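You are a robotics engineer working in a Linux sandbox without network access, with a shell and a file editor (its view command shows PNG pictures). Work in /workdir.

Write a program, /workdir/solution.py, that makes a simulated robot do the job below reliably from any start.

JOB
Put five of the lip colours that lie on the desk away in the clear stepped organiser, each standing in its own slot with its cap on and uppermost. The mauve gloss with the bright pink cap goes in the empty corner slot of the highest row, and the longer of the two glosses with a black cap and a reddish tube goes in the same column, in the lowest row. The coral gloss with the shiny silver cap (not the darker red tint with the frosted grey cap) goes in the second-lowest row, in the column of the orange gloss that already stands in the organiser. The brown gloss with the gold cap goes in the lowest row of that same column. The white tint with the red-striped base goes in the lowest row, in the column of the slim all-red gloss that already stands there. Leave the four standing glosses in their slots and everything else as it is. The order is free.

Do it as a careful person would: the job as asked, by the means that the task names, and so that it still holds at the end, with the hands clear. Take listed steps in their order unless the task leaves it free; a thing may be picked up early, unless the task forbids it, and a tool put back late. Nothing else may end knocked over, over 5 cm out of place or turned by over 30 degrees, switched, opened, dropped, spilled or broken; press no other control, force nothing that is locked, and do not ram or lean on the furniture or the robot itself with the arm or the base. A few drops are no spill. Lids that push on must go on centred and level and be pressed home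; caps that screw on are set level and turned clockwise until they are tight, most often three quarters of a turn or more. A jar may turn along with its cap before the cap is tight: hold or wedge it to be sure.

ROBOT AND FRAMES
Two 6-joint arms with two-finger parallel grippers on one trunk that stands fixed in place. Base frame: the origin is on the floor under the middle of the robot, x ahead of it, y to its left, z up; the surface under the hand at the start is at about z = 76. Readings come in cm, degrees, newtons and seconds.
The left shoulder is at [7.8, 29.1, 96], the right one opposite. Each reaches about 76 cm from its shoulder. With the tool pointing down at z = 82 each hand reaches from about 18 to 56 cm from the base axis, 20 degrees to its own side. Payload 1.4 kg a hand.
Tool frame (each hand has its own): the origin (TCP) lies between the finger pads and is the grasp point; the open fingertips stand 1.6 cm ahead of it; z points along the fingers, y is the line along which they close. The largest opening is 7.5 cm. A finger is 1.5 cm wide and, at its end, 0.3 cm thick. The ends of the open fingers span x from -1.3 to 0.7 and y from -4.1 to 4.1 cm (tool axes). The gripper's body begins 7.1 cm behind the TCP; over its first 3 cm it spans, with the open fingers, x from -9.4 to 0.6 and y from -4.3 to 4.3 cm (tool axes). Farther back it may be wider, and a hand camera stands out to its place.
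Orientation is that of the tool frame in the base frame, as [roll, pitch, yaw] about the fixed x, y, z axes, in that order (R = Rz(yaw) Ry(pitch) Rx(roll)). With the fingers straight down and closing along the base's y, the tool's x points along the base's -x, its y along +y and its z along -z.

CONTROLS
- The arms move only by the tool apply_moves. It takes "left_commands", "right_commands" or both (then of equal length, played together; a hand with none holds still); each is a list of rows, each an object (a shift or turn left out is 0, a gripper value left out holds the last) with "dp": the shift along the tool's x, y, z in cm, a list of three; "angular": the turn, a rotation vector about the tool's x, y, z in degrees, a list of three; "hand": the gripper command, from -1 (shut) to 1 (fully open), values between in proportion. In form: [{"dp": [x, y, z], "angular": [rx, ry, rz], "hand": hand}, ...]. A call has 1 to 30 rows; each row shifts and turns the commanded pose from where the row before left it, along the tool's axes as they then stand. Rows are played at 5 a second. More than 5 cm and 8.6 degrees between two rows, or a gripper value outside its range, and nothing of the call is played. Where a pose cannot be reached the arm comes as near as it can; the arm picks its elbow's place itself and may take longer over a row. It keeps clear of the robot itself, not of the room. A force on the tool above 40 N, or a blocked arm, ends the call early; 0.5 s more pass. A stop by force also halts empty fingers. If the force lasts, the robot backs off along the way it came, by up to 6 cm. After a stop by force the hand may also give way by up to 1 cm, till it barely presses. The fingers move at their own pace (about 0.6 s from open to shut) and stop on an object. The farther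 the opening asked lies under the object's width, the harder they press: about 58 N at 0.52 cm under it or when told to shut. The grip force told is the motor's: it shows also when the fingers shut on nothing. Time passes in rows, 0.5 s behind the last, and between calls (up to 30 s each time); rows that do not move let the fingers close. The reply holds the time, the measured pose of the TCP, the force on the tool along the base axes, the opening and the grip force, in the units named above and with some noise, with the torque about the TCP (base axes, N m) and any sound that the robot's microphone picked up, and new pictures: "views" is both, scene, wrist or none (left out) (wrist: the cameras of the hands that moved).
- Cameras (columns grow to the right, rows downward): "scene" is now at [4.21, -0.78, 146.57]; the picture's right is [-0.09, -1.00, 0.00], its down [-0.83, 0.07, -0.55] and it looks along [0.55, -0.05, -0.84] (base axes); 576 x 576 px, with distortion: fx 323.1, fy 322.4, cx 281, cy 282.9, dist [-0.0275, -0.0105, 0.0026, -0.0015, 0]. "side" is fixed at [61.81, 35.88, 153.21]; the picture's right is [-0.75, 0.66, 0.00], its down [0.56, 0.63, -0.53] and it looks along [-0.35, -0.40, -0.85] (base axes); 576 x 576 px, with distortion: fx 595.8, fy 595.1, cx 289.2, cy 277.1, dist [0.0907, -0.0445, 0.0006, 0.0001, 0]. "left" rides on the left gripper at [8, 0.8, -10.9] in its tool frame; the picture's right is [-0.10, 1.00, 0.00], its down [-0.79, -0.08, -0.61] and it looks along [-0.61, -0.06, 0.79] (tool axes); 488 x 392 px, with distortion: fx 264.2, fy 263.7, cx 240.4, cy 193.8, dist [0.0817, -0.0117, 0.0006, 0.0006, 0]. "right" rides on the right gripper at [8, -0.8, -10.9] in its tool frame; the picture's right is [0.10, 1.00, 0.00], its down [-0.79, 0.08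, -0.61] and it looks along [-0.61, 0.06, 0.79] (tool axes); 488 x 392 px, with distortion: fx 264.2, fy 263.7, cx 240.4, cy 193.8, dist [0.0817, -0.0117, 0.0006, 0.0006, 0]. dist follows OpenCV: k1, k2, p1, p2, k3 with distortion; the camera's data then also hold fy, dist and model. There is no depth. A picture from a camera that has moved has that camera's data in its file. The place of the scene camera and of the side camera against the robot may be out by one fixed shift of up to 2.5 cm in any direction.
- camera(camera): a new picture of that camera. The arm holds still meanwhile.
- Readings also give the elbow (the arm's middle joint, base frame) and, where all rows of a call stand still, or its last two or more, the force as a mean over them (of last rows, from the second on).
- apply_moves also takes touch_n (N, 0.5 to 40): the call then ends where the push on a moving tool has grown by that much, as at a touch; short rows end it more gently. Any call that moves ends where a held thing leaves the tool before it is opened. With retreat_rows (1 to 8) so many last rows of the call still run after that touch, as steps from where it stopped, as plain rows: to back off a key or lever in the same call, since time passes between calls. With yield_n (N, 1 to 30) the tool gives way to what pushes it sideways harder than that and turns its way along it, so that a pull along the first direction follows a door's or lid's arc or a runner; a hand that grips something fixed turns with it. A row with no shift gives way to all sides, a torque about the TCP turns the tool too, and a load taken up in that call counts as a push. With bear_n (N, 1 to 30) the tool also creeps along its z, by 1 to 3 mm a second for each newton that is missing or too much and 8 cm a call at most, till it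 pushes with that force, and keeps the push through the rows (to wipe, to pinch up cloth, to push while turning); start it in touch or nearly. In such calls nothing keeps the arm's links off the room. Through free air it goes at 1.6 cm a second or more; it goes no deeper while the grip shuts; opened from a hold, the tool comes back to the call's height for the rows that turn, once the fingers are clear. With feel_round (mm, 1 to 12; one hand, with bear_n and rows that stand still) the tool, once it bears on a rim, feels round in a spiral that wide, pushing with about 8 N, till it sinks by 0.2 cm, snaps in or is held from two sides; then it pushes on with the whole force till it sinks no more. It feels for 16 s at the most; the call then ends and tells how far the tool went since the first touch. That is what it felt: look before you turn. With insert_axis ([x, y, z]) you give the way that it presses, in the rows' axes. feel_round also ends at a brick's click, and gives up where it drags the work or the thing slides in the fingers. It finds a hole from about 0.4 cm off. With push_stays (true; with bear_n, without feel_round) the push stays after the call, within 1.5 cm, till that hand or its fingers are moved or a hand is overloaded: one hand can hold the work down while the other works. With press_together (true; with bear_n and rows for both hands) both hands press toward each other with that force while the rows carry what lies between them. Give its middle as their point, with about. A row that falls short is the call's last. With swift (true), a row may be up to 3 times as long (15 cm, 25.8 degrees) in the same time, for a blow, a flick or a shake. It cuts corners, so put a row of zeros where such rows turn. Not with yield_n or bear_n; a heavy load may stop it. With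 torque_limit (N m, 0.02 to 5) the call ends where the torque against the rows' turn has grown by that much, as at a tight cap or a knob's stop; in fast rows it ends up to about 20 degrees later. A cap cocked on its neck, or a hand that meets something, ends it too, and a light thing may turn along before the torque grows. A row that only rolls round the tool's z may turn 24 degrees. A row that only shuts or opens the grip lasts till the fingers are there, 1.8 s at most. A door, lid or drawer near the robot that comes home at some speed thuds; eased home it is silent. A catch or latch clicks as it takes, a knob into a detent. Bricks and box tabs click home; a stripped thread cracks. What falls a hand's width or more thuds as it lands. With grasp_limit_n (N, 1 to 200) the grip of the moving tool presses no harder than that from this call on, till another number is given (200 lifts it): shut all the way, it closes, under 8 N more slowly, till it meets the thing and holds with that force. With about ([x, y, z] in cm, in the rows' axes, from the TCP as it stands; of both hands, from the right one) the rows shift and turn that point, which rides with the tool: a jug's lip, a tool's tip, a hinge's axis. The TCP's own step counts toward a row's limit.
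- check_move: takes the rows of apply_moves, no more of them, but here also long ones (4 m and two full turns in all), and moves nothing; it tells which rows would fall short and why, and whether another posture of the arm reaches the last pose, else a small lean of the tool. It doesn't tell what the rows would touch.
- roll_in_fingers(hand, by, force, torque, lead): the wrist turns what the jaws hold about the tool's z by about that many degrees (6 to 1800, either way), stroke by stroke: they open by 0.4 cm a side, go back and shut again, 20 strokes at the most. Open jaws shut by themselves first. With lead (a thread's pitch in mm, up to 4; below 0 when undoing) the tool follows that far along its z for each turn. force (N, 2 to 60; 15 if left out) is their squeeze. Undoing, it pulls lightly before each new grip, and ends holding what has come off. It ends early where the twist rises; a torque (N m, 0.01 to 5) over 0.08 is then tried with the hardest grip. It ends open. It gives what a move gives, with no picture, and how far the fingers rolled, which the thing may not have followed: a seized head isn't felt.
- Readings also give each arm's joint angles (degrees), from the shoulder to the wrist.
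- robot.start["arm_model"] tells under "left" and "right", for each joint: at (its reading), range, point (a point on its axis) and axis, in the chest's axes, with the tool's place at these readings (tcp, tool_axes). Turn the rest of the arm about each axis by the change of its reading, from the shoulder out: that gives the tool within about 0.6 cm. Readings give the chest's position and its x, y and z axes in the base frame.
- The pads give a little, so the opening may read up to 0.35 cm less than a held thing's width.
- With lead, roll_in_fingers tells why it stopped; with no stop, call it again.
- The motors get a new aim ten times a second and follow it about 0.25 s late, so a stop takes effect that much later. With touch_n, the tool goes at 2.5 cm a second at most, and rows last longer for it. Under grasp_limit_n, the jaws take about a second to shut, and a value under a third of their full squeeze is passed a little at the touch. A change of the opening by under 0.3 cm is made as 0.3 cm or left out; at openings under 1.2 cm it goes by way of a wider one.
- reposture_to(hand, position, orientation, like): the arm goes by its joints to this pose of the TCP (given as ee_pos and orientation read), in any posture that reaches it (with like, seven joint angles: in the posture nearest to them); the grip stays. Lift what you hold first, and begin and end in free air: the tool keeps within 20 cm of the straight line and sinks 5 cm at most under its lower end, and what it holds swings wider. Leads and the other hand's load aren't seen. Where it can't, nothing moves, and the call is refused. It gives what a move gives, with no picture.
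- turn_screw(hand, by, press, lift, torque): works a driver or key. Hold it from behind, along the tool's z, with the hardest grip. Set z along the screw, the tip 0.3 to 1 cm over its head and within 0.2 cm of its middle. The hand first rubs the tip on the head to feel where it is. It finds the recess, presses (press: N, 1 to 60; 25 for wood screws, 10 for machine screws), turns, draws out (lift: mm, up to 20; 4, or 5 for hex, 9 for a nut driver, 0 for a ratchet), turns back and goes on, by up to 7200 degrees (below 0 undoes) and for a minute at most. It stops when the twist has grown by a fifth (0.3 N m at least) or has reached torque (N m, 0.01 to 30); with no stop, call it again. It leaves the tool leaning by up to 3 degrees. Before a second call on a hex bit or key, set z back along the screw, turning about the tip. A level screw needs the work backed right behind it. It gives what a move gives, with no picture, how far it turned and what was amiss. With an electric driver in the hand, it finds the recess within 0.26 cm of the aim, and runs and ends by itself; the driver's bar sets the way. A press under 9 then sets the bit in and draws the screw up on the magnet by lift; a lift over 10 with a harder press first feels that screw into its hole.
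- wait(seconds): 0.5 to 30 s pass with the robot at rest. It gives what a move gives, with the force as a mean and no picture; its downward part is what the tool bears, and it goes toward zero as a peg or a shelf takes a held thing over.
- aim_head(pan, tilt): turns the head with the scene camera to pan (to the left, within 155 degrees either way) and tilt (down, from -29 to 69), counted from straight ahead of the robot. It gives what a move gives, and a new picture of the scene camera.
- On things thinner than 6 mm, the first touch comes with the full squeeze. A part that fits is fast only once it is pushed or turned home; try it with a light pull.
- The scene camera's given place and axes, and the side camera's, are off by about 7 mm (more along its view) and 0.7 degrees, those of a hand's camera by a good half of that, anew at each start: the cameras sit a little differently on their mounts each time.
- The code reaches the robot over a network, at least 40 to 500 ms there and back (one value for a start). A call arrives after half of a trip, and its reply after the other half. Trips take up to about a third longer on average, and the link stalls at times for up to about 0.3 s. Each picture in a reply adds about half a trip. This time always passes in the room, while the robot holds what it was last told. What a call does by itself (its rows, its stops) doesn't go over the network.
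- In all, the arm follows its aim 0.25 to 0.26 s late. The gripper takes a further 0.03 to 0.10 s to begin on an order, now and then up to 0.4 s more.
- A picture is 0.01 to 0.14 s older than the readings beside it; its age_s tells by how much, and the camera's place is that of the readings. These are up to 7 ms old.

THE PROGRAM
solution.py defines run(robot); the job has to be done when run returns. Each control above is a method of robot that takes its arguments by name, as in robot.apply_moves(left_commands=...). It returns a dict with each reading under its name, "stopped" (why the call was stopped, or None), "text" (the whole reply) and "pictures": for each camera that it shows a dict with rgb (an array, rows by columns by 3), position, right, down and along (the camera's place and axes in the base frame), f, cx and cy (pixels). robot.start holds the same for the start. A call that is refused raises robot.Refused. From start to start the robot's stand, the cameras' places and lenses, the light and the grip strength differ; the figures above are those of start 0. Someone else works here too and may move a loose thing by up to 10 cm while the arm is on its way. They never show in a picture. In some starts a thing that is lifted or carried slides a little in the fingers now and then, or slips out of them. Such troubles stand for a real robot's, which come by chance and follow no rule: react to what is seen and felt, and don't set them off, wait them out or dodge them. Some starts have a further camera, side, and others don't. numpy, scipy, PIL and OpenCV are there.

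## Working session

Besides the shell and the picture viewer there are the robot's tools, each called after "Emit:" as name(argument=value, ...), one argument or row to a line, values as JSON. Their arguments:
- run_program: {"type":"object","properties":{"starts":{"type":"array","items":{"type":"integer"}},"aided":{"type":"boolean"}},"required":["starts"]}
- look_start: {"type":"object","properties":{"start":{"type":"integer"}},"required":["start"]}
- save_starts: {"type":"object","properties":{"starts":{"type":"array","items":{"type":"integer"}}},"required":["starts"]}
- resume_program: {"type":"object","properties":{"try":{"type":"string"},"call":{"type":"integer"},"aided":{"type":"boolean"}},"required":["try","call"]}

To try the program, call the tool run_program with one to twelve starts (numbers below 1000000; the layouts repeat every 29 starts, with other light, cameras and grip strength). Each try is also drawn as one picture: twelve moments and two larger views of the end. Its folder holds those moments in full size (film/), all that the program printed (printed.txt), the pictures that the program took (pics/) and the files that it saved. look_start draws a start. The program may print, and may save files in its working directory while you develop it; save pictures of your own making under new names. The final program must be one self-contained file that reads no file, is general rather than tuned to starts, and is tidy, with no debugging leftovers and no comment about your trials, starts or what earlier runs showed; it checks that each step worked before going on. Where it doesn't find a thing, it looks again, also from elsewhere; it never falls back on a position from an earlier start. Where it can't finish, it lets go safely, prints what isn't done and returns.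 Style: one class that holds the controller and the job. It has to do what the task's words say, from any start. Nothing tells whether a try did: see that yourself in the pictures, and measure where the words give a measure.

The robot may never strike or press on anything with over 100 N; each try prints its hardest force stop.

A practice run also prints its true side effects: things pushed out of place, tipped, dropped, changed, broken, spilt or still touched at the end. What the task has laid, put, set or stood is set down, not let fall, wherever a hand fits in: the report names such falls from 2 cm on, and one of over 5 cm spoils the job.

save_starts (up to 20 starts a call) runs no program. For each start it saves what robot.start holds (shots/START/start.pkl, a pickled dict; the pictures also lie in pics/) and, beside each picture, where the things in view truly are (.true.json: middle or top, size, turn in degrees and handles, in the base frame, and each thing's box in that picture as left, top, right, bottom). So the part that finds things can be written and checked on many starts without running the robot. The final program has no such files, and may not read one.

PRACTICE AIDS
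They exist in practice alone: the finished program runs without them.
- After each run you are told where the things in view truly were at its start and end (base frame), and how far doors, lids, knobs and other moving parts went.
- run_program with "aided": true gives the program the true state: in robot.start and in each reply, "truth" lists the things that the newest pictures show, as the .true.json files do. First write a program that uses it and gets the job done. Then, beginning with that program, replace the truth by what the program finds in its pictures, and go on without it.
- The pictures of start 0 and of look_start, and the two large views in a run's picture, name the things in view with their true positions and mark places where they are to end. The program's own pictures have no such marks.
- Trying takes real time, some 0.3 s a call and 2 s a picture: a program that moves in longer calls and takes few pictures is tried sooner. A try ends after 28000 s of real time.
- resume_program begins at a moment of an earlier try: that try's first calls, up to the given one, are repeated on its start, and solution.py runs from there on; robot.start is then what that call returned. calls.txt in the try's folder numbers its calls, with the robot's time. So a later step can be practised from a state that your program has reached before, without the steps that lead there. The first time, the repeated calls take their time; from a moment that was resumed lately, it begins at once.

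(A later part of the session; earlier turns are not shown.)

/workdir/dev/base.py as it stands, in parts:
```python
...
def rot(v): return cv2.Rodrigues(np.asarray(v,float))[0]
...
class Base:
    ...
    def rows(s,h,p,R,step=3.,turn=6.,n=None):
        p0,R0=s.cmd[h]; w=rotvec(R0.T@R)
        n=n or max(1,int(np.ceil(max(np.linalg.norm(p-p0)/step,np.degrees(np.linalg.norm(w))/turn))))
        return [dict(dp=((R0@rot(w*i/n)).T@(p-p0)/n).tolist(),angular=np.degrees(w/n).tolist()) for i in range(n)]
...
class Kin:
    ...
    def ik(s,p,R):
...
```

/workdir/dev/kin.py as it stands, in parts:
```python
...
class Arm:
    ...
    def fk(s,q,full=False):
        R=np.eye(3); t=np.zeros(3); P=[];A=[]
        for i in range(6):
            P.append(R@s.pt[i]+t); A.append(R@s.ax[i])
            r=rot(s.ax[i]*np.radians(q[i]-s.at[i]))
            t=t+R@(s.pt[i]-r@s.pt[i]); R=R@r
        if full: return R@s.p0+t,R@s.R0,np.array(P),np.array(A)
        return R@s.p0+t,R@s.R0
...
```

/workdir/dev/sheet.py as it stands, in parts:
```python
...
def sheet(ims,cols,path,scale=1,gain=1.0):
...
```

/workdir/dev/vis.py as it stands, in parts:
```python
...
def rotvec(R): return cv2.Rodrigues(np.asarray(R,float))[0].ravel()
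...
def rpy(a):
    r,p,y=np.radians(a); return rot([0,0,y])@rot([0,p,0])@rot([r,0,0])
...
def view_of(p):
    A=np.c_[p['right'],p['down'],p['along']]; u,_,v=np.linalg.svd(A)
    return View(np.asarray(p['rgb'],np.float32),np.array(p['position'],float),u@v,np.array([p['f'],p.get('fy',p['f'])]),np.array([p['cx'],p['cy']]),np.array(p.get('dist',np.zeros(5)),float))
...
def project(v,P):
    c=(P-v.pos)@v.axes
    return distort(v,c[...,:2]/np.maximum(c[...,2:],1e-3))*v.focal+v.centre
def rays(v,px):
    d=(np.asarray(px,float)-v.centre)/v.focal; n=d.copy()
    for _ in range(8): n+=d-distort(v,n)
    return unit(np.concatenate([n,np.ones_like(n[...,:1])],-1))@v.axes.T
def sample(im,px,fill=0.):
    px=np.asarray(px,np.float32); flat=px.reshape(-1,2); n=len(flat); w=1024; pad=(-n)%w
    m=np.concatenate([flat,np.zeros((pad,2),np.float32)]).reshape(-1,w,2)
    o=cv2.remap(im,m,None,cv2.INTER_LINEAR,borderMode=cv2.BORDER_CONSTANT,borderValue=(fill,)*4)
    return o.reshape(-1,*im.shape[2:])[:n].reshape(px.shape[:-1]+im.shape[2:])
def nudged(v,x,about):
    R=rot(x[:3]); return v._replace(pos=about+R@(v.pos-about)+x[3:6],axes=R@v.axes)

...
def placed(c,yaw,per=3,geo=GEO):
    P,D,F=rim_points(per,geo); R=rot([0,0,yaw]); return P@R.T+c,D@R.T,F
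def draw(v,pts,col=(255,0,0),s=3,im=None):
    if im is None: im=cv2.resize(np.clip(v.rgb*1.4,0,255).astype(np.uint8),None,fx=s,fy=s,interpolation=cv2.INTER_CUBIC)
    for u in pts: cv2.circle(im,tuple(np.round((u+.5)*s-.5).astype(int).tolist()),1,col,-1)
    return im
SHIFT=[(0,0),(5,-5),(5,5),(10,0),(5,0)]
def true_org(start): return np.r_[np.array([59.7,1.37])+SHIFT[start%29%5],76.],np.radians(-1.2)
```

```bash
cd /workdir; cat > dev/t4.py <<'E'
import sys,pickle,time; sys.path.insert(0,'dev')
from vis import *
from kin import Arm
from scipy.optimize import least_squares
np.set_printoptions(precision=2,suppress=True,linewidth=200)
fits=pickle.load(open('dev/fits.pkl','rb'))
for st in range(4):
  d=pickle.load(open(f'shots/{st}/start.pkl','rb')); P=placed(*true_org(st))[0]; c=P.mean(0)
  for h in('left','right'):
    arm=Arm(d['arm_model'][h]); fs=[f for f in fits if f[0]==st and f[2]==h and f[6]>0.67]
    def pred(x,f,mode):
        v=f[4]; read=f[5]; p=np.array(read[h+'_ee_pos']); R=rpy(read[h+'_orientation'])
        w=nudged(v,np.r_[R@x[:3],R@x[3:6]],p)
        if mode>=1:
            q=np.array(read[h+'_joint angles'])[[0,1,3,4,5,6]]; _,_,Pt,Ax=arm.fk(q,True)
            for k in range(4,-1,-1): w=nudged(w,np.r_[Ax[k]*x[6+k],0,0,0],Pt[k])
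        return nudged(w,np.r_[0,0,x[11],x[12:15]],c) if mode==2 else w
    for mode in (0,1):
        def res(x): return np.concatenate([np.r_[((c-w.pos)@w.axes-(c-f[3].pos)@f[3].axes)/0.1,np.degrees(rotvec(w.axes@f[3].axes.T))/0.4] for f in fs for w in [pred(x,f,mode)]]+[x/np.r_[[.1]*3,[1.5]*3,[.02]*5,.02,1,1,1]])
        r=least_squares(res,np.zeros(15),loss='soft_l1'); e=r.fun[:-15].reshape(-1,6)*([.1]*3+[.4]*3)
        print(st,h,len(fs),'mode',mode,'rms',np.sqrt((e**2).mean(0)),'rot',np.degrees(r.x[:3]),'t',r.x[3:6],np.degrees(r.x[6:11]) if mode else '')
E
python3 dev/t4.py
```

```text
0 left 10 mode 0 rms [0.11 0.07 0.14 0.27 0.54 0.3 ] rot [-0.75 -0.07  3.08] t [ 0.71  0.28 -0.28] 
0 left 10 mode 1 rms [0.09 0.09 0.06 0.24 0.46 0.31] rot [-0.52 -0.16  3.09] t [ 0.49  0.18 -0.29] [-0.04 -0.31  0.86 -0.49  0.27]
0 right 10 mode 0 rms [0.22 0.11 0.12 0.2  0.58 0.2 ] rot [ 0.37  0.52 -4.46] t [-0.09  0.03  1.13] 
0 right 10 mode 1 rms [0.11 0.09 0.05 0.27 0.35 0.19] rot [-0.05 -0.24 -4.39] t [-0.5   0.14  0.95] [-0.03  0.35 -0.01  0.49  0.4 ]
1 left 7 mode 0 rms [0.14 0.11 0.07 0.46 0.28 0.26] rot [-1.21 -0.58 -1.83] t [ 0.17 -0.14  0.24] 
1 left 7 mode 1 rms [0.12 0.1  0.05 0.28 0.18 0.26] rot [-0.3  -0.64 -2.04] t [ 0.05 -0.18  0.32] [ 0.33 -0.4   0.75 -0.31  1.2 ]
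1 right 10 mode 0 rms [0.08 0.2  0.18 0.13 0.26 0.26] rot [-0.36 -0.26 -0.45] t [-0.16 -0.43 -0.44] 
1 right 10 mode 1 rms [0.09 0.1  0.06 0.24 0.43 0.24] rot [ 0.1  -0.23 -0.75] t [-0.46 -0.28 -0.52] [-0.41 -0.32  1.1  -0.66 -0.76]
2 left 6 mode 0 rms [0.39 0.92 0.28 2.29 1.27 0.28] rot [-0.11 -4.57 -2.18] t [-0.87 -1.5  -0.29] 
2 left 6 mode 1 rms [0.13 0.79 0.22 0.81 0.79 0.22] rot [-0.01 -1.41 -2.76] t [ 0.63 -1.12  1.35] [ 0.44 -3.83  2.7  -2.3   0.08]
2 right 6 mode 0 rms [0.2  0.32 0.21 1.08 0.39 0.2 ] rot [ 0.76 -2.46  4.81] t [0.4  0.39 0.27] 
2 right 6 mode 1 rms [0.11 0.16 0.07 0.37 0.29 0.24] rot [-1.2  -0.72  4.93] t [0.77 0.83 0.64] [ 0.38 -1.67  2.61 -2.42  2.54]
3 left 6 mode 0 rms [0.22 0.28 0.1  0.43 0.16 0.23] rot [-0.05  1.42  3.72] t [0.63 0.13 1.23] 
3 left 6 mode 1 rms [0.13 0.05 0.02 0.17 0.15 0.19] rot [-0.87  0.43  4.1 ] t [-0.1  -0.09  1.02] [-0.58  0.23  0.34  0.6  -1.08]
3 right 6 mode 0 rms [0.37 1.07 0.61 1.65 1.54 0.23] rot [ 0.54 -3.38 -0.48] t [ 0.62  1.07 -1.56] 
3 right 6 mode 1 rms [0.13 0.97 0.43 0.83 1.4  0.19] rot [ 0.46 -0.14 -0.83] t [ 1.37  1.54 -0.55] [-0.5  -4.34  6.22 -5.26 -0.39]
```

```bash
cd /workdir
cat > dev/t5.py <<'E'
import sys,pickle,time; sys.path.insert(0,'dev')
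from vis import *; from sheet import sheet
fits=pickle.load(open('dev/fits.pkl','rb')); ims=[]
for st,i in((2,2),(2,6),(2,9),(2,5),(3,16),(3,17)):
    f=[f for f in fits if f[0]==st and f[1]==i][0]; w=f[3]; u=project(w,placed(*true_org(st))[0])
    c=np.clip(u.mean(0).astype(int),[125,100],[363,292])*2
    ims.append(draw(w,u,s=2)[c[1]-200:c[1]+200,c[0]-250:c[0]+250][::-1,::-1])
sheet(ims,3,'viz/a.png')
E
python3 dev/t5.py
```

```text
(no output)
```

View /workdir/viz/a.png

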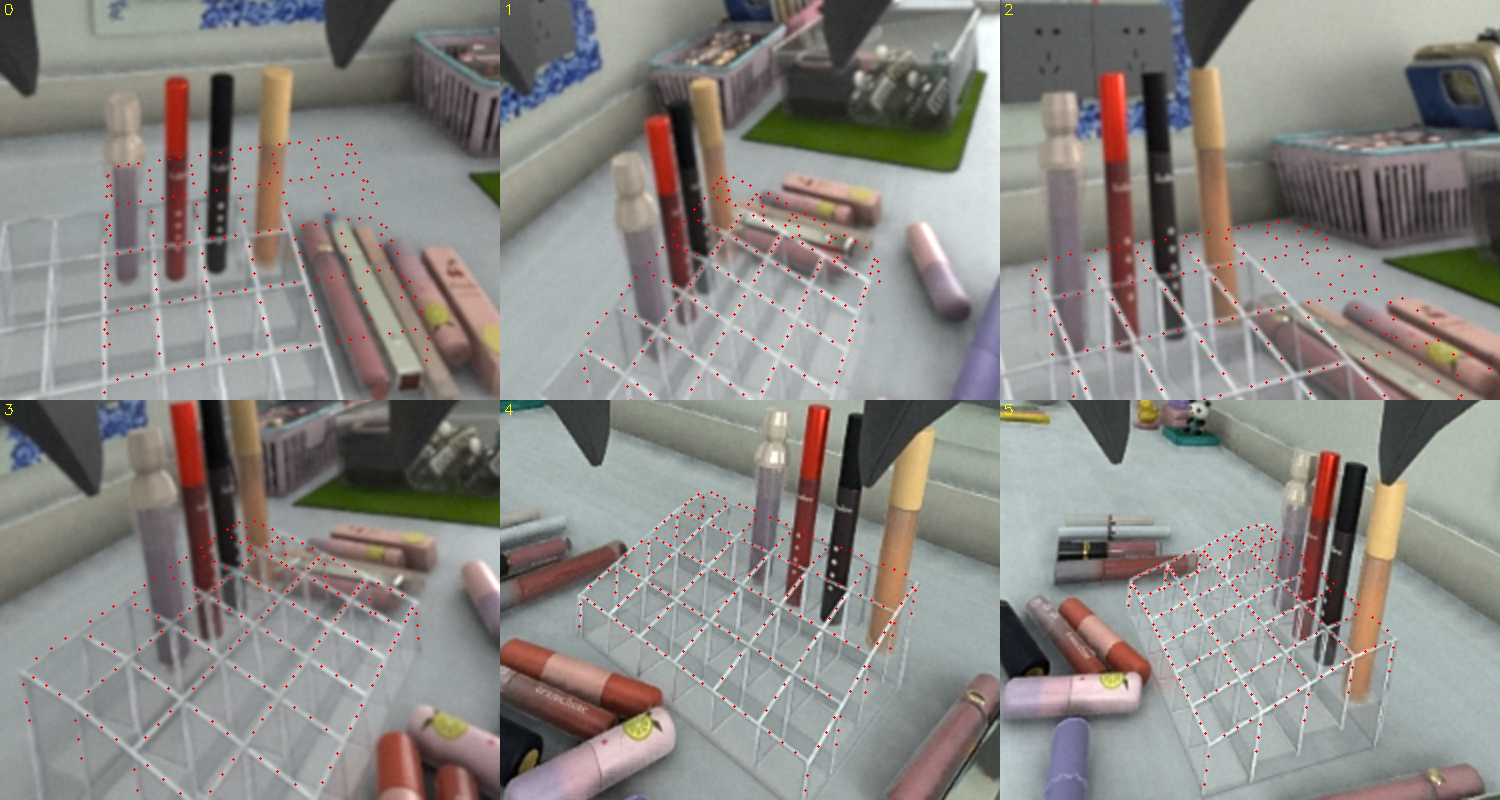

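```bash
cd /workdir; cat >> dev/vis.py <<'E'

def find_tips(v,expect):
    """pixel of each fingertip: the topmost point of the dark blade near the expected pixel"""
    g=cv2.GaussianBlur(v.rgb.mean(2),(0,0),0.7); out=[]
    for u in expect:
        x0,y0=int(u[0])-45,int(u[1])-45; win=cv2.resize(g[y0:y0+130,x0:x0+90],None,fx=4,fy=4,interpolation=cv2.INTER_CUBIC)
        lo=np.percentile(win[-120:],15); hi=np.percentile(win[:200],60)
        n,lab,st,_=cv2.connectedComponentsWithStats((win<(lo+hi)/2).astype(np.uint8))
        k=1+st[1:,4].argmax(); top=st[k,1]; ys,xs=np.nonzero(lab[top:top+10]==k)
        out.append([x0+(xs.mean()+.5)/4-.5,y0+(top+.5)/4-.5,(lab[top+24]==k).sum()/4])
    return np.array(out)
E
cat > dev/t6.py <<'E'
import sys,pickle,time; sys.path.insert(0,'dev')
from vis import *
np.set_printoptions(precision=2,suppress=True,linewidth=200)
res={'left':[],'right':[]}
for st in range(32):
    d=pickle.load(open(f'shots/{st}/start.pkl','rb'))
    for h in res:
        v=view_of(d['pictures'][h]); p=np.array(d[h+'_ee_pos']); R=rpy(d[h+'_orientation']); v=v._replace(pos=R.T@(v.pos-p),axes=R.T@v.axes)
        o=d[h+'_opening']/2+0.15; tips=find_tips(v,project(v,np.array([[.6,-o,1.6],[.6,o,1.6]])))
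        r=rays(v,tips[:,:2]); s=np.linalg.lstsq(np.c_[-r[0],r[1]],[0,2*o,0],rcond=None); P=v.pos+r*s[0][:,None]
        res[h].append(np.r_[P.mean(0),P[1]-P[0],tips[:,2],v.pos,d[h+'_opening']])
for h in res:
    a=np.array(res[h]); ok=(a[:,6:8].max(1)<9); print(h,ok.sum(),'mean',a[ok].mean(0),'\n sd',a[ok].std(0),'\n',a[:4], a[~ok][:,:8])
print(sorted((round(pickle.load(open(f'shots/{st}/start.pkl','rb'))['left_ee_pos'][2]),st) for st in range(32))[:5])
d=pickle.load(open(f'shots/8/start.pkl','rb')); print(d['text'])
E
python3 dev/t6.py
```

```text
left 0 mean [nan nan nan nan nan nan nan nan nan nan nan nan] 
 sd [nan nan nan nan nan nan nan nan nan nan nan nan] 
 [[  0.24  -0.21   1.88  -0.01   7.79  -0.    11.75   9.75   7.98   0.71 -10.95   7.49]
 [  0.73  -0.03   1.1   -0.04   7.79  -0.02  10.75  10.75   7.99   0.84 -10.99   7.49]
 [  1.24   0.66   0.55   0.02   7.8    0.01  10.5   12.5    7.95   0.76 -10.95   7.5 ]
 [  1.01   0.15   0.54  -0.33   7.78  -0.21   7.25  11.     8.08   0.79 -10.95   7.5 ]] [[ 0.24 -0.21  1.88 -0.01  7.79 -0.   11.75  9.75]
 [ 0.73 -0.03  1.1  -0.04  7.79 -0.02 10.75 10.75]
 [ 1.24  0.66  0.55  0.02  7.8   0.01 10.5  12.5 ]
 [ 1.01  0.15  0.54 -0.33  7.78 -0.21  7.25 11.  ]
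 [ 0.99  0.28  1.05  0.03  7.79  0.02 11.   11.25]
 [ 1.68  0.32  0.08  0.01  7.8   0.01 11.5  12.75]
 [ 0.2  -0.19  1.4  -0.02  7.8  -0.01 11.25 10.25]
 [ 0.61 -0.1   0.73  0.05  7.8   0.03 10.75 11.25]
 [ 0.38 -0.02  2.51  0.01  7.79  0.01 10.5  10.  ]
 [ 1.01  0.02  1.14  0.02  7.8   0.01 11.   11.  ]
 [ 0.28 -0.02  1.77 -0.01  7.8  -0.01 10.75  9.75]
 [-0.21 -0.17  1.76  0.05  7.8   0.03 10.5   9.5 ]
 [ 1.42  0.17  0.9   0.02  7.8   0.01 12.   12.  ]
 [ 1.85 -0.39  0.82 -0.67  7.73 -0.36  8.75 10.75]
 [ 0.69 -0.31  0.89 -0.01  7.79 -0.01 11.   10.  ]
 [ 1.16  0.05  1.55  0.05  7.81  0.02 11.25 11.25]
 [ 0.01  0.02  1.93  0.04  7.79  0.03 10.25  9.75]
 [ 0.13  0.42  0.98  0.03  7.79  0.02 10.75 11.  ]
 [ 0.34  0.2   1.68 -0.05  7.8  -0.03 10.5  10.5 ]
 [ 0.91 -0.    1.44 -0.02  7.82 -0.01 11.   10.75]
 [ 0.81 -0.03  0.94 -0.    7.8  -0.   11.5  11.  ]
 [ 1.8  -0.39  0.07 -0.23  7.79 -0.13 18.5  10.5 ]
 [ 1.74  0.05  1.27 -1.49  7.42 -0.79 10.75 10.5 ]
 [ 0.52  0.22  0.97 -0.01  7.8  -0.01 10.75 11.25]
 [ 0.14 -0.15  1.71 -0.    7.81 -0.   10.    9.75]
 [ 1.03 -0.04  1.13  0.05  7.8   0.03 11.5  11.25]
 [ 2.53 -0.29 -0.37 -1.03  7.63 -0.55  9.5  11.  ]
 [ 0.82  0.14  1.49 -0.01  7.8  -0.   11.   10.75]
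 [ 1.03  0.21  1.5  -0.03  7.8  -0.01 11.25 11.25]
 [ 0.47  0.28  0.67  0.03  7.79  0.02 11.   11.  ]
 [ 1.58  0.18  0.14  0.01  7.8   0.   11.75 12.25]
 [ 0.82 -0.24  1.54  0.02  7.79  0.01 11.25 10.25]]
right 0 mean [nan nan nan nan nan nan nan nan nan nan nan nan] 
 sd [nan nan nan nan nan nan nan nan nan nan nan nan] 
 [[  1.21  -0.14   0.56   0.     7.79   0.    11.25  11.75   8.03  -0.7  -10.97   7.49]
 [  1.15   0.25   2.04   0.11   7.79   0.06  10.    11.75   8.15  -0.92 -10.78   7.49]
 [  0.41   0.23   0.64  -0.     7.8   -0.    10.    11.25   8.12  -0.72 -10.96   7.5 ]
 [  0.1   -0.31   2.18   0.09   7.8    0.06  10.5   10.     7.92  -0.81 -10.97   7.5 ]] [[ 1.21 -0.14  0.56  0.    7.79  0.   11.25 11.75]
 [ 1.15  0.25  2.04  0.11  7.79  0.06 10.   11.75]
 [ 0.41  0.23  0.64 -0.    7.8  -0.   10.   11.25]
 [ 0.1  -0.31  2.18  0.09  7.8   0.06 10.5  10.  ]
 [ 0.36  0.61  1.38  0.    7.79  0.    9.75 11.  ]
 [ 0.78  0.16  1.82  0.01  7.8   0.   10.25 10.75]
 [ 0.87 -0.05  2.02  0.02  7.8   0.01 10.5  11.25]
 [ 1.12 -0.46  0.64 -0.01  7.8  -0.   11.75 11.  ]
 [ 2.5   0.53 -1.64  0.57  7.73  0.35 10.5   4.5 ]
 [ 0.81 -0.6   1.88 -0.    7.8  -0.   11.25 10.75]
 [ 0.86 -0.07  1.87 -0.03  7.8  -0.02 10.5  11.  ]
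 [ 1.07 -0.26  1.02 -0.05  7.8  -0.03 11.   11.5 ]
 [ 0.22  0.51  1.76 -0.03  7.8  -0.02 10.   12.  ]
 [ 1.43  0.1   0.51 -0.03  7.8  -0.02 11.5  14.25]
 [ 1.11  0.32  0.82  0.17  7.79  0.1  10.75 10.25]
 [ 0.3   0.09  1.36 -0.03  7.81 -0.02 10.25 11.  ]
 [-0.25  0.19  2.45  0.07  7.79  0.04  9.75 10.25]
 [ 0.08 -0.19  1.49  0.01  7.79  0.   10.75 11.25]
 [-0.2  -0.03  2.26  0.02  7.8   0.01 10.    9.75]
 [ 0.57 -0.53  0.88 -0.02  7.82 -0.01 10.75 10.  ]
 [ 0.17  0.1   1.6  -0.01  7.8  -0.01 10.   10.75]
 [ 1.15  0.41  1.14  0.04  7.8   0.02 10.25 11.75]
 [ 0.74  0.08  1.42  0.    7.8   0.   10.5  11.5 ]
 [ 0.11  0.02  2.13 -0.    7.8  -0.   10.   11.  ]
 [ 1.37 -0.27  0.98  0.07  7.81  0.04 11.5  12.25]
 [ 0.42 -0.01  1.4   0.02  7.8   0.01 10.75 10.5 ]
 [ 0.87 -0.23  1.17 -0.02  7.81 -0.01 11.   12.  ]
 [ 0.5  -0.32  1.74  0.06  7.8   0.03 11.   10.75]
 [ 1.39  0.09  1.1   0.    7.8   0.   11.   13.25]
 [ 0.76 -0.19  1.44 -0.03  7.79 -0.02 11.   10.75]
 [ 0.56 -0.58  1.7   0.02  7.8   0.01 11.   11.  ]
 [ 0.24 -0.15  1.16  0.    7.79  0.   10.25 11.25]]
[(98, 1), (98, 3), (98, 4), (98, 5), (98, 10)]
time_s: 0.0
left_ee_pos: [25.99, 46.31, 99.48]
left_orientation: [179.3, 0.0, -179.8]
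left_contact_force: [-0.1, 0.0, -1.0]
left_wrist_torque: [0.01, -0.03, -0.01]
left_opening: 7.49
left_grasp_force: 0.1
left_joint angles: [-33.5, 4.3, 0.0, 96.8, 78.6, 90.6, -33.3]
left_elbow: [9.3, 32.2, 122.3]
right_ee_pos: [25.0, -10.61, 102.73]
right_orientation: [179.4, -0.1, -179.8]
right_contact_force: [1.1, -0.4, 0.3]
right_wrist_torque: [0.02, -0.03, 0.0]
right_opening: 7.49
right_grasp_force: 0.0
right_joint angles: [39.4, 7.6, 0.0, 85.7, 86.4, 89.5, 39.1]
right_elbow: [10.21, -26.5, 122.19]
chest position: [-0.0, 0.01, 96.0]
chest axes: [[1.0, 0.0, 0.0], [0.0, 1.0, 0.0], [0.0, 0.0, 1.0]]
head pan, tilt: [3.0, 55.6]/workdir/dev/t6.py:13: RuntimeWarning: Mean of empty slice.
  a=np.array(res[h]); ok=(a[:,6:8].max(1)<9); print(h,ok.sum(),'mean',a[ok].mean(0),'\n sd',a[ok].std(0),'\n',a[:4], a[~ok][:,:8])
numpy/_core/_methods.py:136: RuntimeWarning: invalid value encountered in divide
  ret = um.true_divide(
numpy/_core/_methods.py:222: RuntimeWarning: Degrees of freedom <= 0 for slice
  ret = _var(a, axis=axis, dtype=dtype, out=out, ddof=ddof,
numpy/_core/_methods.py:180: RuntimeWarning: invalid value encountered in divide
  arrmean = um.true_divide(arrmean, div, out=arrmean,
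numpy/_core/_methods.py:211: RuntimeWarning: invalid value encountered in divide
  ret = um.true_divide(
```

```bash
cd /workdir; cat > dev/t7.py <<'E'
import sys,pickle,time,json; sys.path.insert(0,'dev')
from vis import *; from sheet import sheet
np.set_printoptions(precision=2,suppress=True,linewidth=200)
# crops of tubes from close views, upright
ims=[]
for st in range(4):
    L=pickle.load(open(f'runs/004_start{st}/log.pkl','rb')); seen={}
    for l in L:
        if l['tag'].startswith('tube'): seen[l['tag']+l['cam']]=l
    for k,l in list(seen.items())[:5]:
        im=l['pictures'][l['cam']]['rgb']; ims.append(cv2.resize(im[0:250,190:290][::-1,::-1],None,fx=1.6,fy=1.6,interpolation=cv2.INTER_CUBIC))
sheet(ims,10,'viz/a.png',1,1.4)
ims=[]
for st in range(4):
    L=pickle.load(open(f'runs/004_start{st}/log.pkl','rb')); v=view_of(L[0]['pictures']['scene'])
    X,Y=np.meshgrid(np.arange(85,10,-.2),np.arange(55,-55,-.2),indexing='ij')
    ims.append(sample(v.rgb,project(v,np.dstack([X,Y,0*X+76.8]))))
sheet(ims,2,'viz/b.png',1.2,1.4)
E
python3 dev/t7.py
```

```text
(no output)
```

View /workdir/viz/a.png

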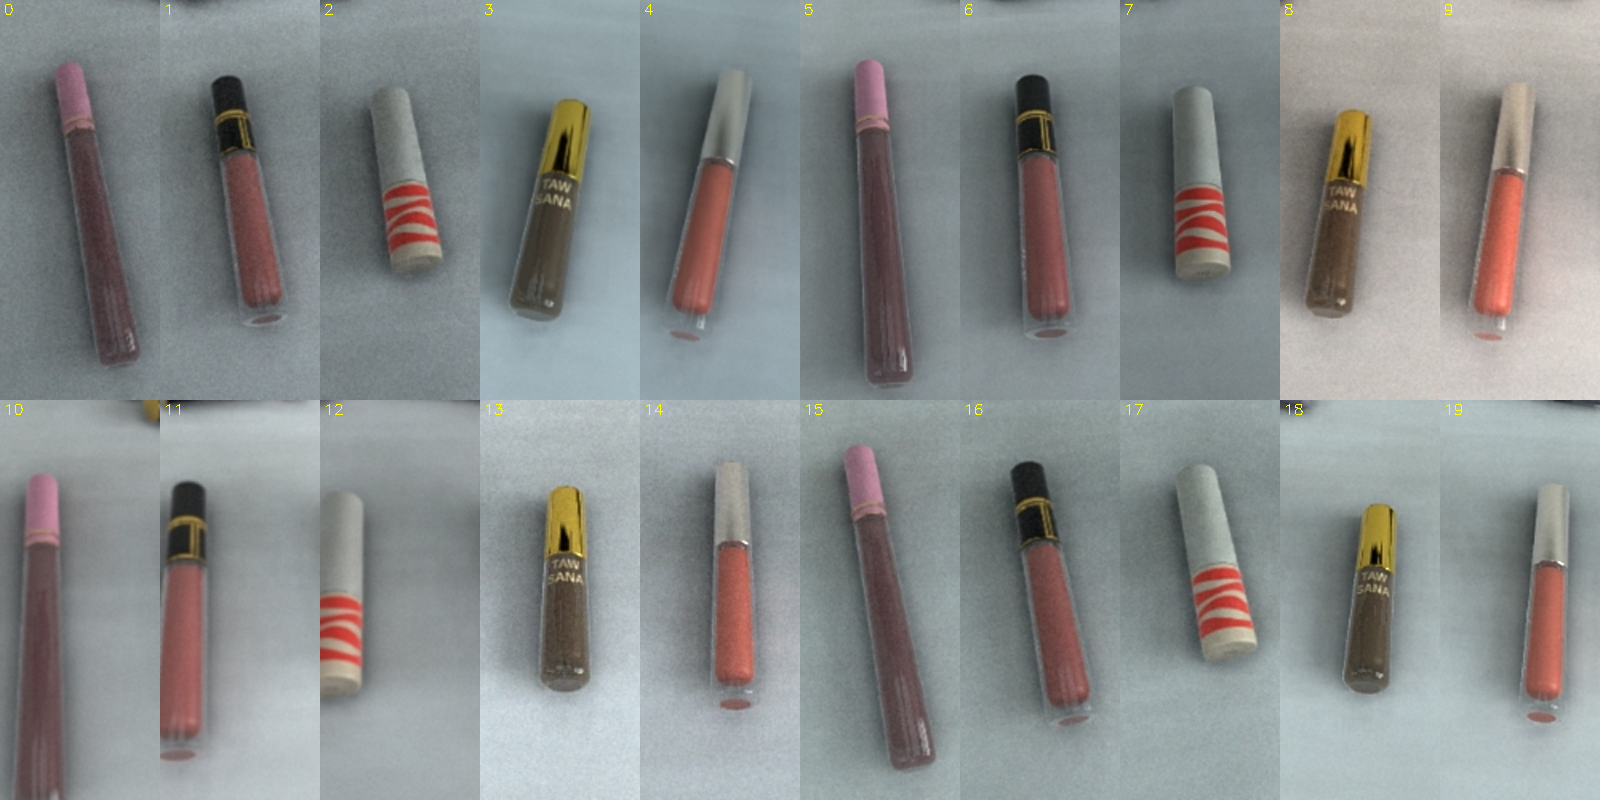

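View /workdir/viz/b.png

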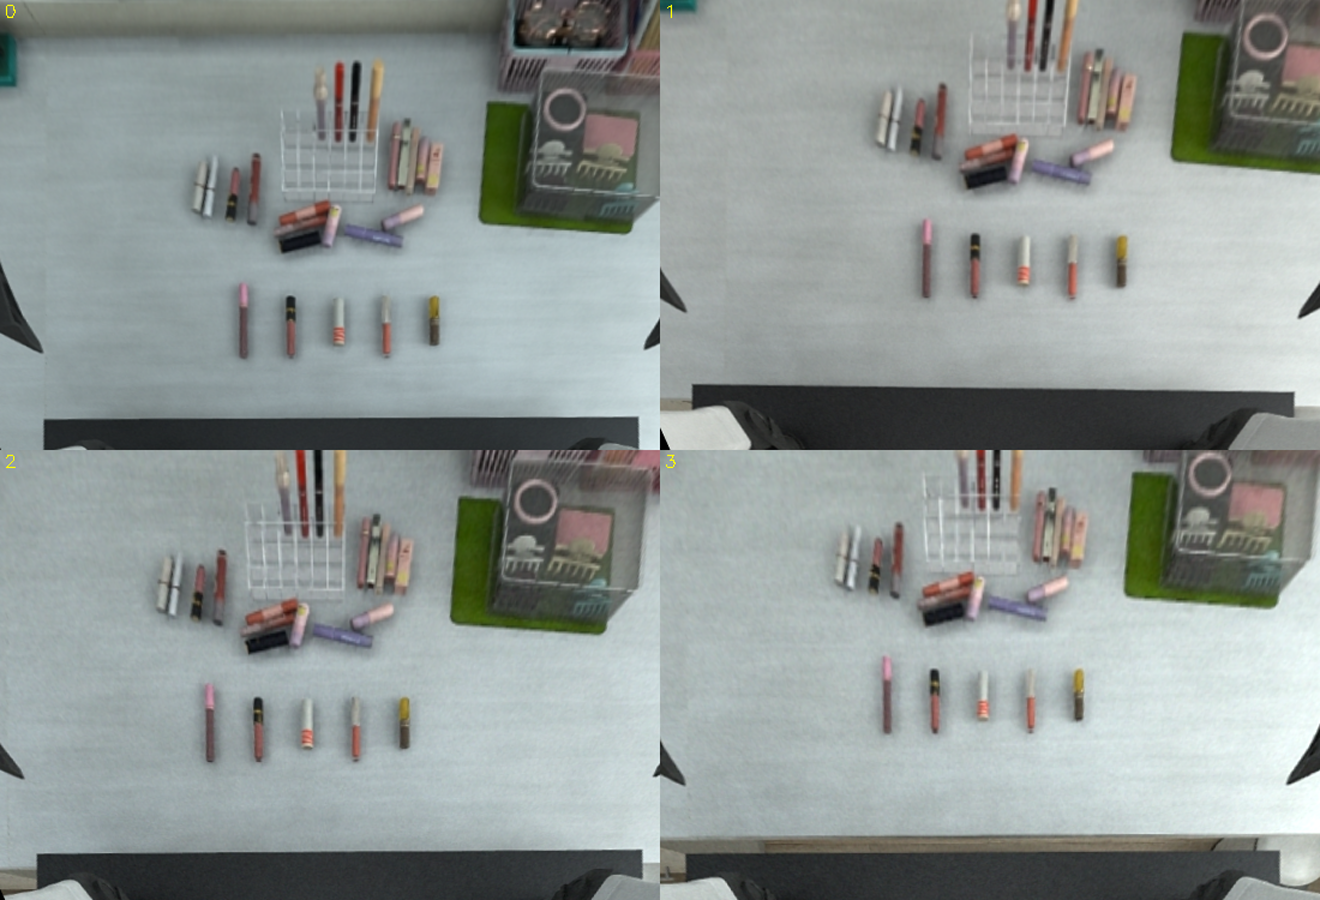

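```bash
cd /workdir
cat >> dev/vis.py <<'E'

DESK_Z=76.
def ortho(v,x0,y0,nx,ny,res,z):
    X,Y=np.meshgrid(x0+res*np.arange(nx),y0+res*np.arange(ny))
    return sample(v.rgb,project(v,np.dstack([X,Y,0*X+z])))
def desk_colour(im,res):
    """smooth estimate of the bare desk's colour under a top-down picture"""
    k=max(1,int(round(0.5/res))); s=cv2.resize(im,None,fx=1/k,fy=1/k,interpolation=cv2.INTER_AREA); lum=s.mean(2)
    ref=np.median(s[lum>=np.percentile(lum[lum>0],50)],axis=0); est=np.ones_like(s)*ref
    for tol,sig in ((0.4,12),(0.15,6),(0.08,4)):
        r=s/est; l=r.mean(2); w=((abs(l-1)<tol)&(np.ptp(r,axis=2)<0.12*l)).astype(np.float32)
        est=(cv2.GaussianBlur(s*w[...,None],(0,0),sig)+0.01*est)/(cv2.GaussianBlur(w,(0,0),sig)[...,None]+0.01)
    return cv2.resize(est,im.shape[1::-1])
def tones(r):
    l=r.mean(-1); k=1/(l+0.3)
    return np.stack([l,(r[...,0]-r[...,1])*k,(r[...,2]-r[...,1])*k],-1).astype(np.float32)
E
cat > dev/t8.py <<'E'
import sys,pickle,time,json; sys.path.insert(0,'dev')
from vis import *; from sheet import sheet
np.set_printoptions(precision=2,suppress=True,linewidth=250)
N={'pink':(28,16,12.45),'red':(28,8,10.05),'white':(29.95,0,7.7),'silver':(28,-8,10.1),'gold':(30,-16,7.9)}
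pat={k:[] for k in N}; ims=[]
for st in range(4):
    L=pickle.load(open(f'runs/004_start{st}/log.pkl','rb')); v=view_of(L[0]['pictures']['scene']); T={t['name']:t for t in L[0]['truth']}
    im=ortho(v,10,-50,700,1000,.1,76.8); r=im/desk_colour(im,.1); f=tones(r)
    sal=np.abs(f[...,0]-1)+2*np.abs(f[...,1])+np.abs(f[...,2])
    # align on the pink, red and gold tubes
    def corner(k,dx,dy): x,y,l=N[k]; return int((x+SHIFT[st][0]-10)*10)+dx,int((y+SHIFT[st][1]+50)*10)+dy,int(l*10)
    off={}
    for k in ('pink','red','gold'):
        best=max((sal[y-6:y+7,x:x+l].sum()-.6*sal[y-6:y+7,x-5:x+l+5].sum(),dx,dy) for dx in range(-35,35) for dy in range(-35,35) for x,y,l in [corner(k,dx,dy)]); off[k]=np.array(best[1:])
    off['white']=np.round(off['red']*2/3+off['gold']/3).astype(int); off['silver']=np.round(off['red']/3+off['gold']*2/3).astype(int)
    print(st,off)
    for k in N:
        x,y,l=corner(k,*off[k]); pat[k].append(r[y-20:y+21,x-15:x+140])
for k in N:
    m=np.mean(pat[k],0); ims.append(np.clip(m*170,0,255)); f=tones(m); n=int(N[k][2]*10)
    print(k); print(f[18:23,10:n+25:5].mean(0).T)
    print(' across body',f[2:40:2,30:40,0].mean(1)); print(' across cap',f[2:40:2,n-10:n+5,0].mean(1))
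sheet(ims,2,'viz/a.png',4)
E
python3 dev/t8.py
```

```text
0 {'pink': array([-25, -15]), 'red': array([-22, -14]), 'gold': array([-23, -12]), 'white': array([-22, -13]), 'silver': array([-23, -13])}
1 {'pink': array([26, -3]), 'red': array([31, -4]), 'gold': array([29, -8]), 'white': array([30, -5]), 'silver': array([30, -7])}
2 {'pink': array([ 2, -9]), 'red': array([  8, -10]), 'gold': array([ 10, -13]), 'white': array([  9, -11]), 'silver': array([  9, -12])}
3 {'pink': array([ 0, 13]), 'red': array([ 4, 13]), 'gold': array([ 3, 14]), 'white': array([ 4, 13]), 'silver': array([ 3, 14])}
pink
[[ 0.88  0.48  0.51  0.52  0.54  0.53  0.52  0.53  0.52  0.52  0.52  0.52  0.52  0.52  0.51  0.52  0.52  0.52  0.59  0.9   0.99  1.02  1.02  1.    0.98  0.95  0.95  0.98]
 [ 0.01  0.07  0.14  0.18  0.19  0.19  0.19  0.19  0.19  0.2   0.19  0.2   0.2   0.19  0.2   0.2   0.2   0.2   0.22  0.25  0.27  0.28  0.29  0.28  0.28  0.27  0.19  0.07]
 [-0.    0.    0.01  0.01  0.02  0.01  0.01  0.01  0.01  0.01  0.01  0.01  0.01  0.01  0.01  0.01  0.01  0.02  0.01  0.03  0.07  0.08  0.09  0.09  0.09  0.09  0.06  0.02]]
 across body [0.9  0.86 0.84 0.81 0.79 0.73 0.63 0.56 0.55 0.54 0.5  0.48 0.59 0.76 0.8  0.81 0.83 0.87 0.9 ]
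 across cap [0.9  0.88 0.86 0.84 0.83 0.86 0.95 1.04 1.06 1.03 0.93 0.83 0.79 0.79 0.8  0.82 0.83 0.85 0.88]
red
[[ 0.54  0.49  0.6   0.61  0.62  0.64  0.63  0.65  0.65  0.66  0.65  0.66  0.66  0.51  0.3   0.26  0.48  0.46  0.2   0.21  0.19  0.53  1.  ]
 [ 0.07  0.17  0.29  0.34  0.34  0.35  0.37  0.36  0.37  0.36  0.37  0.37  0.29  0.14  0.06  0.05  0.12  0.11  0.02 -0.   -0.02 -0.01  0.  ]
 [ 0.   -0.01 -0.02 -0.02 -0.03 -0.02 -0.02 -0.03 -0.03 -0.03 -0.03 -0.03 -0.04 -0.09 -0.09 -0.1  -0.22 -0.2  -0.06  0.01  0.01 -0.    0.  ]]
 across body [0.89 0.86 0.84 0.82 0.8  0.77 0.72 0.67 0.67 0.64 0.58 0.53 0.6  0.73 0.78 0.78 0.79 0.83 0.86]
 across cap [0.89 0.87 0.86 0.84 0.8  0.64 0.41 0.35 0.38 0.37 0.33 0.3  0.36 0.55 0.73 0.77 0.77 0.79 0.82]
white
[[ 0.75  0.77  0.95  0.91  0.78  0.86  0.81  1.05  1.09  1.07  1.07  1.06  1.05  1.04  1.02  1.    0.98  0.99  0.99]
 [ 0.03  0.09  0.25  0.39  0.5   0.46  0.44  0.15  0.03  0.01  0.01  0.01  0.01  0.02  0.01  0.01  0.01 -0.   -0.  ]
 [-0.04 -0.08 -0.08 -0.08 -0.08 -0.07 -0.07 -0.05 -0.03 -0.03 -0.02 -0.03 -0.03 -0.03 -0.03 -0.03 -0.03 -0.01  0.  ]]
 across body [0.91 0.89 0.86 0.84 0.86 0.91 0.93 0.93 0.9  0.85 0.79 0.73 0.7  0.71 0.73 0.75 0.76 0.78 0.8 ]
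 across cap [0.9  0.88 0.85 0.84 0.91 1.06 1.14 1.15 1.11 1.04 0.95 0.87 0.81 0.78 0.76 0.77 0.78 0.8  0.82]
silver
[[ 0.71  0.63  0.61  0.65  0.66  0.67  0.67  0.67  0.67  0.67  0.66  0.66  0.85  1.    0.98  0.96  0.95  0.91  0.9   0.89  0.88  0.91  0.99  0.99]
 [ 0.06  0.15  0.32  0.41  0.44  0.44  0.44  0.44  0.44  0.44  0.43  0.36  0.15  0.05  0.04  0.04  0.04  0.04  0.04  0.04  0.04  0.02  0.   -0.  ]
 [-0.01 -0.02 -0.04 -0.06 -0.07 -0.07 -0.07 -0.07 -0.07 -0.07 -0.08 -0.06 -0.04 -0.04 -0.04 -0.04 -0.04 -0.04 -0.04 -0.04 -0.04 -0.03 -0.    0.  ]]
 across body [0.95 0.93 0.92 0.9  0.89 0.85 0.78 0.75 0.72 0.67 0.6  0.58 0.63 0.71 0.71 0.73 0.75 0.78 0.81]
 across cap [0.95 0.94 0.93 0.91 0.91 0.92 0.94 0.96 0.94 0.91 0.87 0.84 0.81 0.76 0.74 0.75 0.77 0.79 0.82]
gold
[[ 0.62  0.34  0.35  0.36  0.36  0.35  0.34  0.39  0.48  0.48  0.51  0.55  0.56  0.59  0.61  0.61  0.61  0.8   0.98]
 [ 0.03  0.06  0.08  0.1   0.11  0.11  0.12  0.1   0.09  0.11  0.15  0.17  0.18  0.18  0.18  0.18  0.15  0.07  0.01]
 [-0.02 -0.06 -0.08 -0.09 -0.09 -0.08 -0.09 -0.1  -0.11 -0.16 -0.33 -0.45 -0.47 -0.47 -0.47 -0.47 -0.4  -0.14 -0.02]]
 across body [0.94 0.92 0.91 0.9  0.81 0.63 0.46 0.4  0.38 0.35 0.32 0.33 0.42 0.56 0.63 0.64 0.66 0.69 0.74]
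 across cap [0.95 0.95 0.94 0.93 0.87 0.71 0.62 0.62 0.61 0.59 0.56 0.55 0.59 0.63 0.67 0.69 0.72 0.74 0.77]
```

```bash
cd /workdir
cat > dev/t9.py <<'E'
import sys,pickle,time,json; sys.path.insert(0,'dev')
from base import *
np.set_printoptions(precision=2,suppress=True,linewidth=250)
for st in range(4):
    L=pickle.load(open(f'runs/004_start{st}/log.pkl','rb')); d=pickle.load(open(f'shots/{st}/start.pkl','rb'))
    for h in('left','right'):
        K=Kin(d['arm_model'][h],np.array(d['chest position'])); rows=[]; prev=None; dq=[]
        for l in L:
            if l['cam']!=h: continue
            p,R=l['cmd'][h]; qc=K.ik(p,R); q=K.ik(np.array(l['read'][h+'_ee_pos']),rpy(l['read'][h+'_orientation']))
            dq.append(q-np.array(l['read'][h+'_joint angles'])[[0,1,3,4,5,6]])
            if prev is not None:
                p0,R0=prev; qb=K.ik(p+0.15*(p0-p),R@rot(0.15*rotvec(R.T@R0))); rows.append(np.r_[qc-q,qc-qb])
            prev=(p,R)
        a=np.array(rows); s=np.sign(a[:,6:])*(abs(a[:,6:])>0.3)
        out=[]
        for j in range(6):
            k=s[:,j]!=0; c=np.linalg.lstsq(np.c_[s[k,j],np.ones(k.sum())],a[k,j],rcond=None)[0]; out.append('%.2f%+.2f~%.2f'%(c[0],c[1],(a[k,j]-c[0]*s[k,j]-c[1]).std()))
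        print(st,h,out,'ik-read',np.abs(dq).max(0))
E
python3 dev/t9.py
```

```text
0 left ['0.12+0.06~0.15', '0.70+0.01~0.38', '0.48-0.19~0.57', '0.49+0.02~0.41', '0.31+0.04~0.15', '0.24-0.01~0.14'] ik-read [0.06 0.07 0.09 0.12 0.08 0.08]
0 right ['0.18-0.10~0.15', '0.69-0.12~0.19', '0.38-0.00~0.23', '0.42-0.14~0.31', '0.37-0.05~0.10', '0.28+0.05~0.18'] ik-read [0.12 0.2  0.37 0.27 0.12 0.23]
1 left ['0.20+0.01~0.07', '0.43+0.35~0.49', '0.22-0.12~0.63', '0.29-0.09~0.51', '0.38+0.01~0.11', '0.27+0.15~0.11'] ik-read [0.12 0.14 0.41 0.24 0.11 0.13]
1 right ['0.04+0.09~0.16', '0.63+0.05~0.46', '0.39-0.19~1.02', '0.34+0.09~0.62', '0.36+0.08~0.19', '0.34+0.03~0.19'] ik-read [0.1  0.17 0.33 0.25 0.11 0.12]
2 left ['0.11-0.02~0.15', '0.30+0.04~0.82', '-0.08-0.28~1.07', '0.14-0.02~0.74', '0.38-0.03~0.13', '0.29-0.05~0.20'] ik-read [0.06 0.1  0.18 0.11 0.08 0.09]
2 right ['0.11-0.00~0.12', '0.68-0.21~0.45', '0.10+0.14~0.68', '0.10-0.33~0.44', '0.42+0.04~0.16', '0.49-0.06~0.09'] ik-read [0.07 0.22 0.45 0.23 0.09 0.08]
3 left ['0.14+0.06~0.08', '0.47+0.30~0.66', '0.59-0.28~0.74', '0.43+0.31~0.53', '0.24-0.02~0.17', '0.29+0.10~0.12'] ik-read [0.06 0.11 0.23 0.17 0.08 0.07]
3 right ['0.18+0.03~0.14', '0.22+0.36~0.58', '0.02-0.62~0.99', '0.25+0.01~0.69', '0.49-0.05~0.10', '0.35-0.04~0.14'] ik-read [0.08 0.14 0.31 0.22 0.11 0.17]
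```

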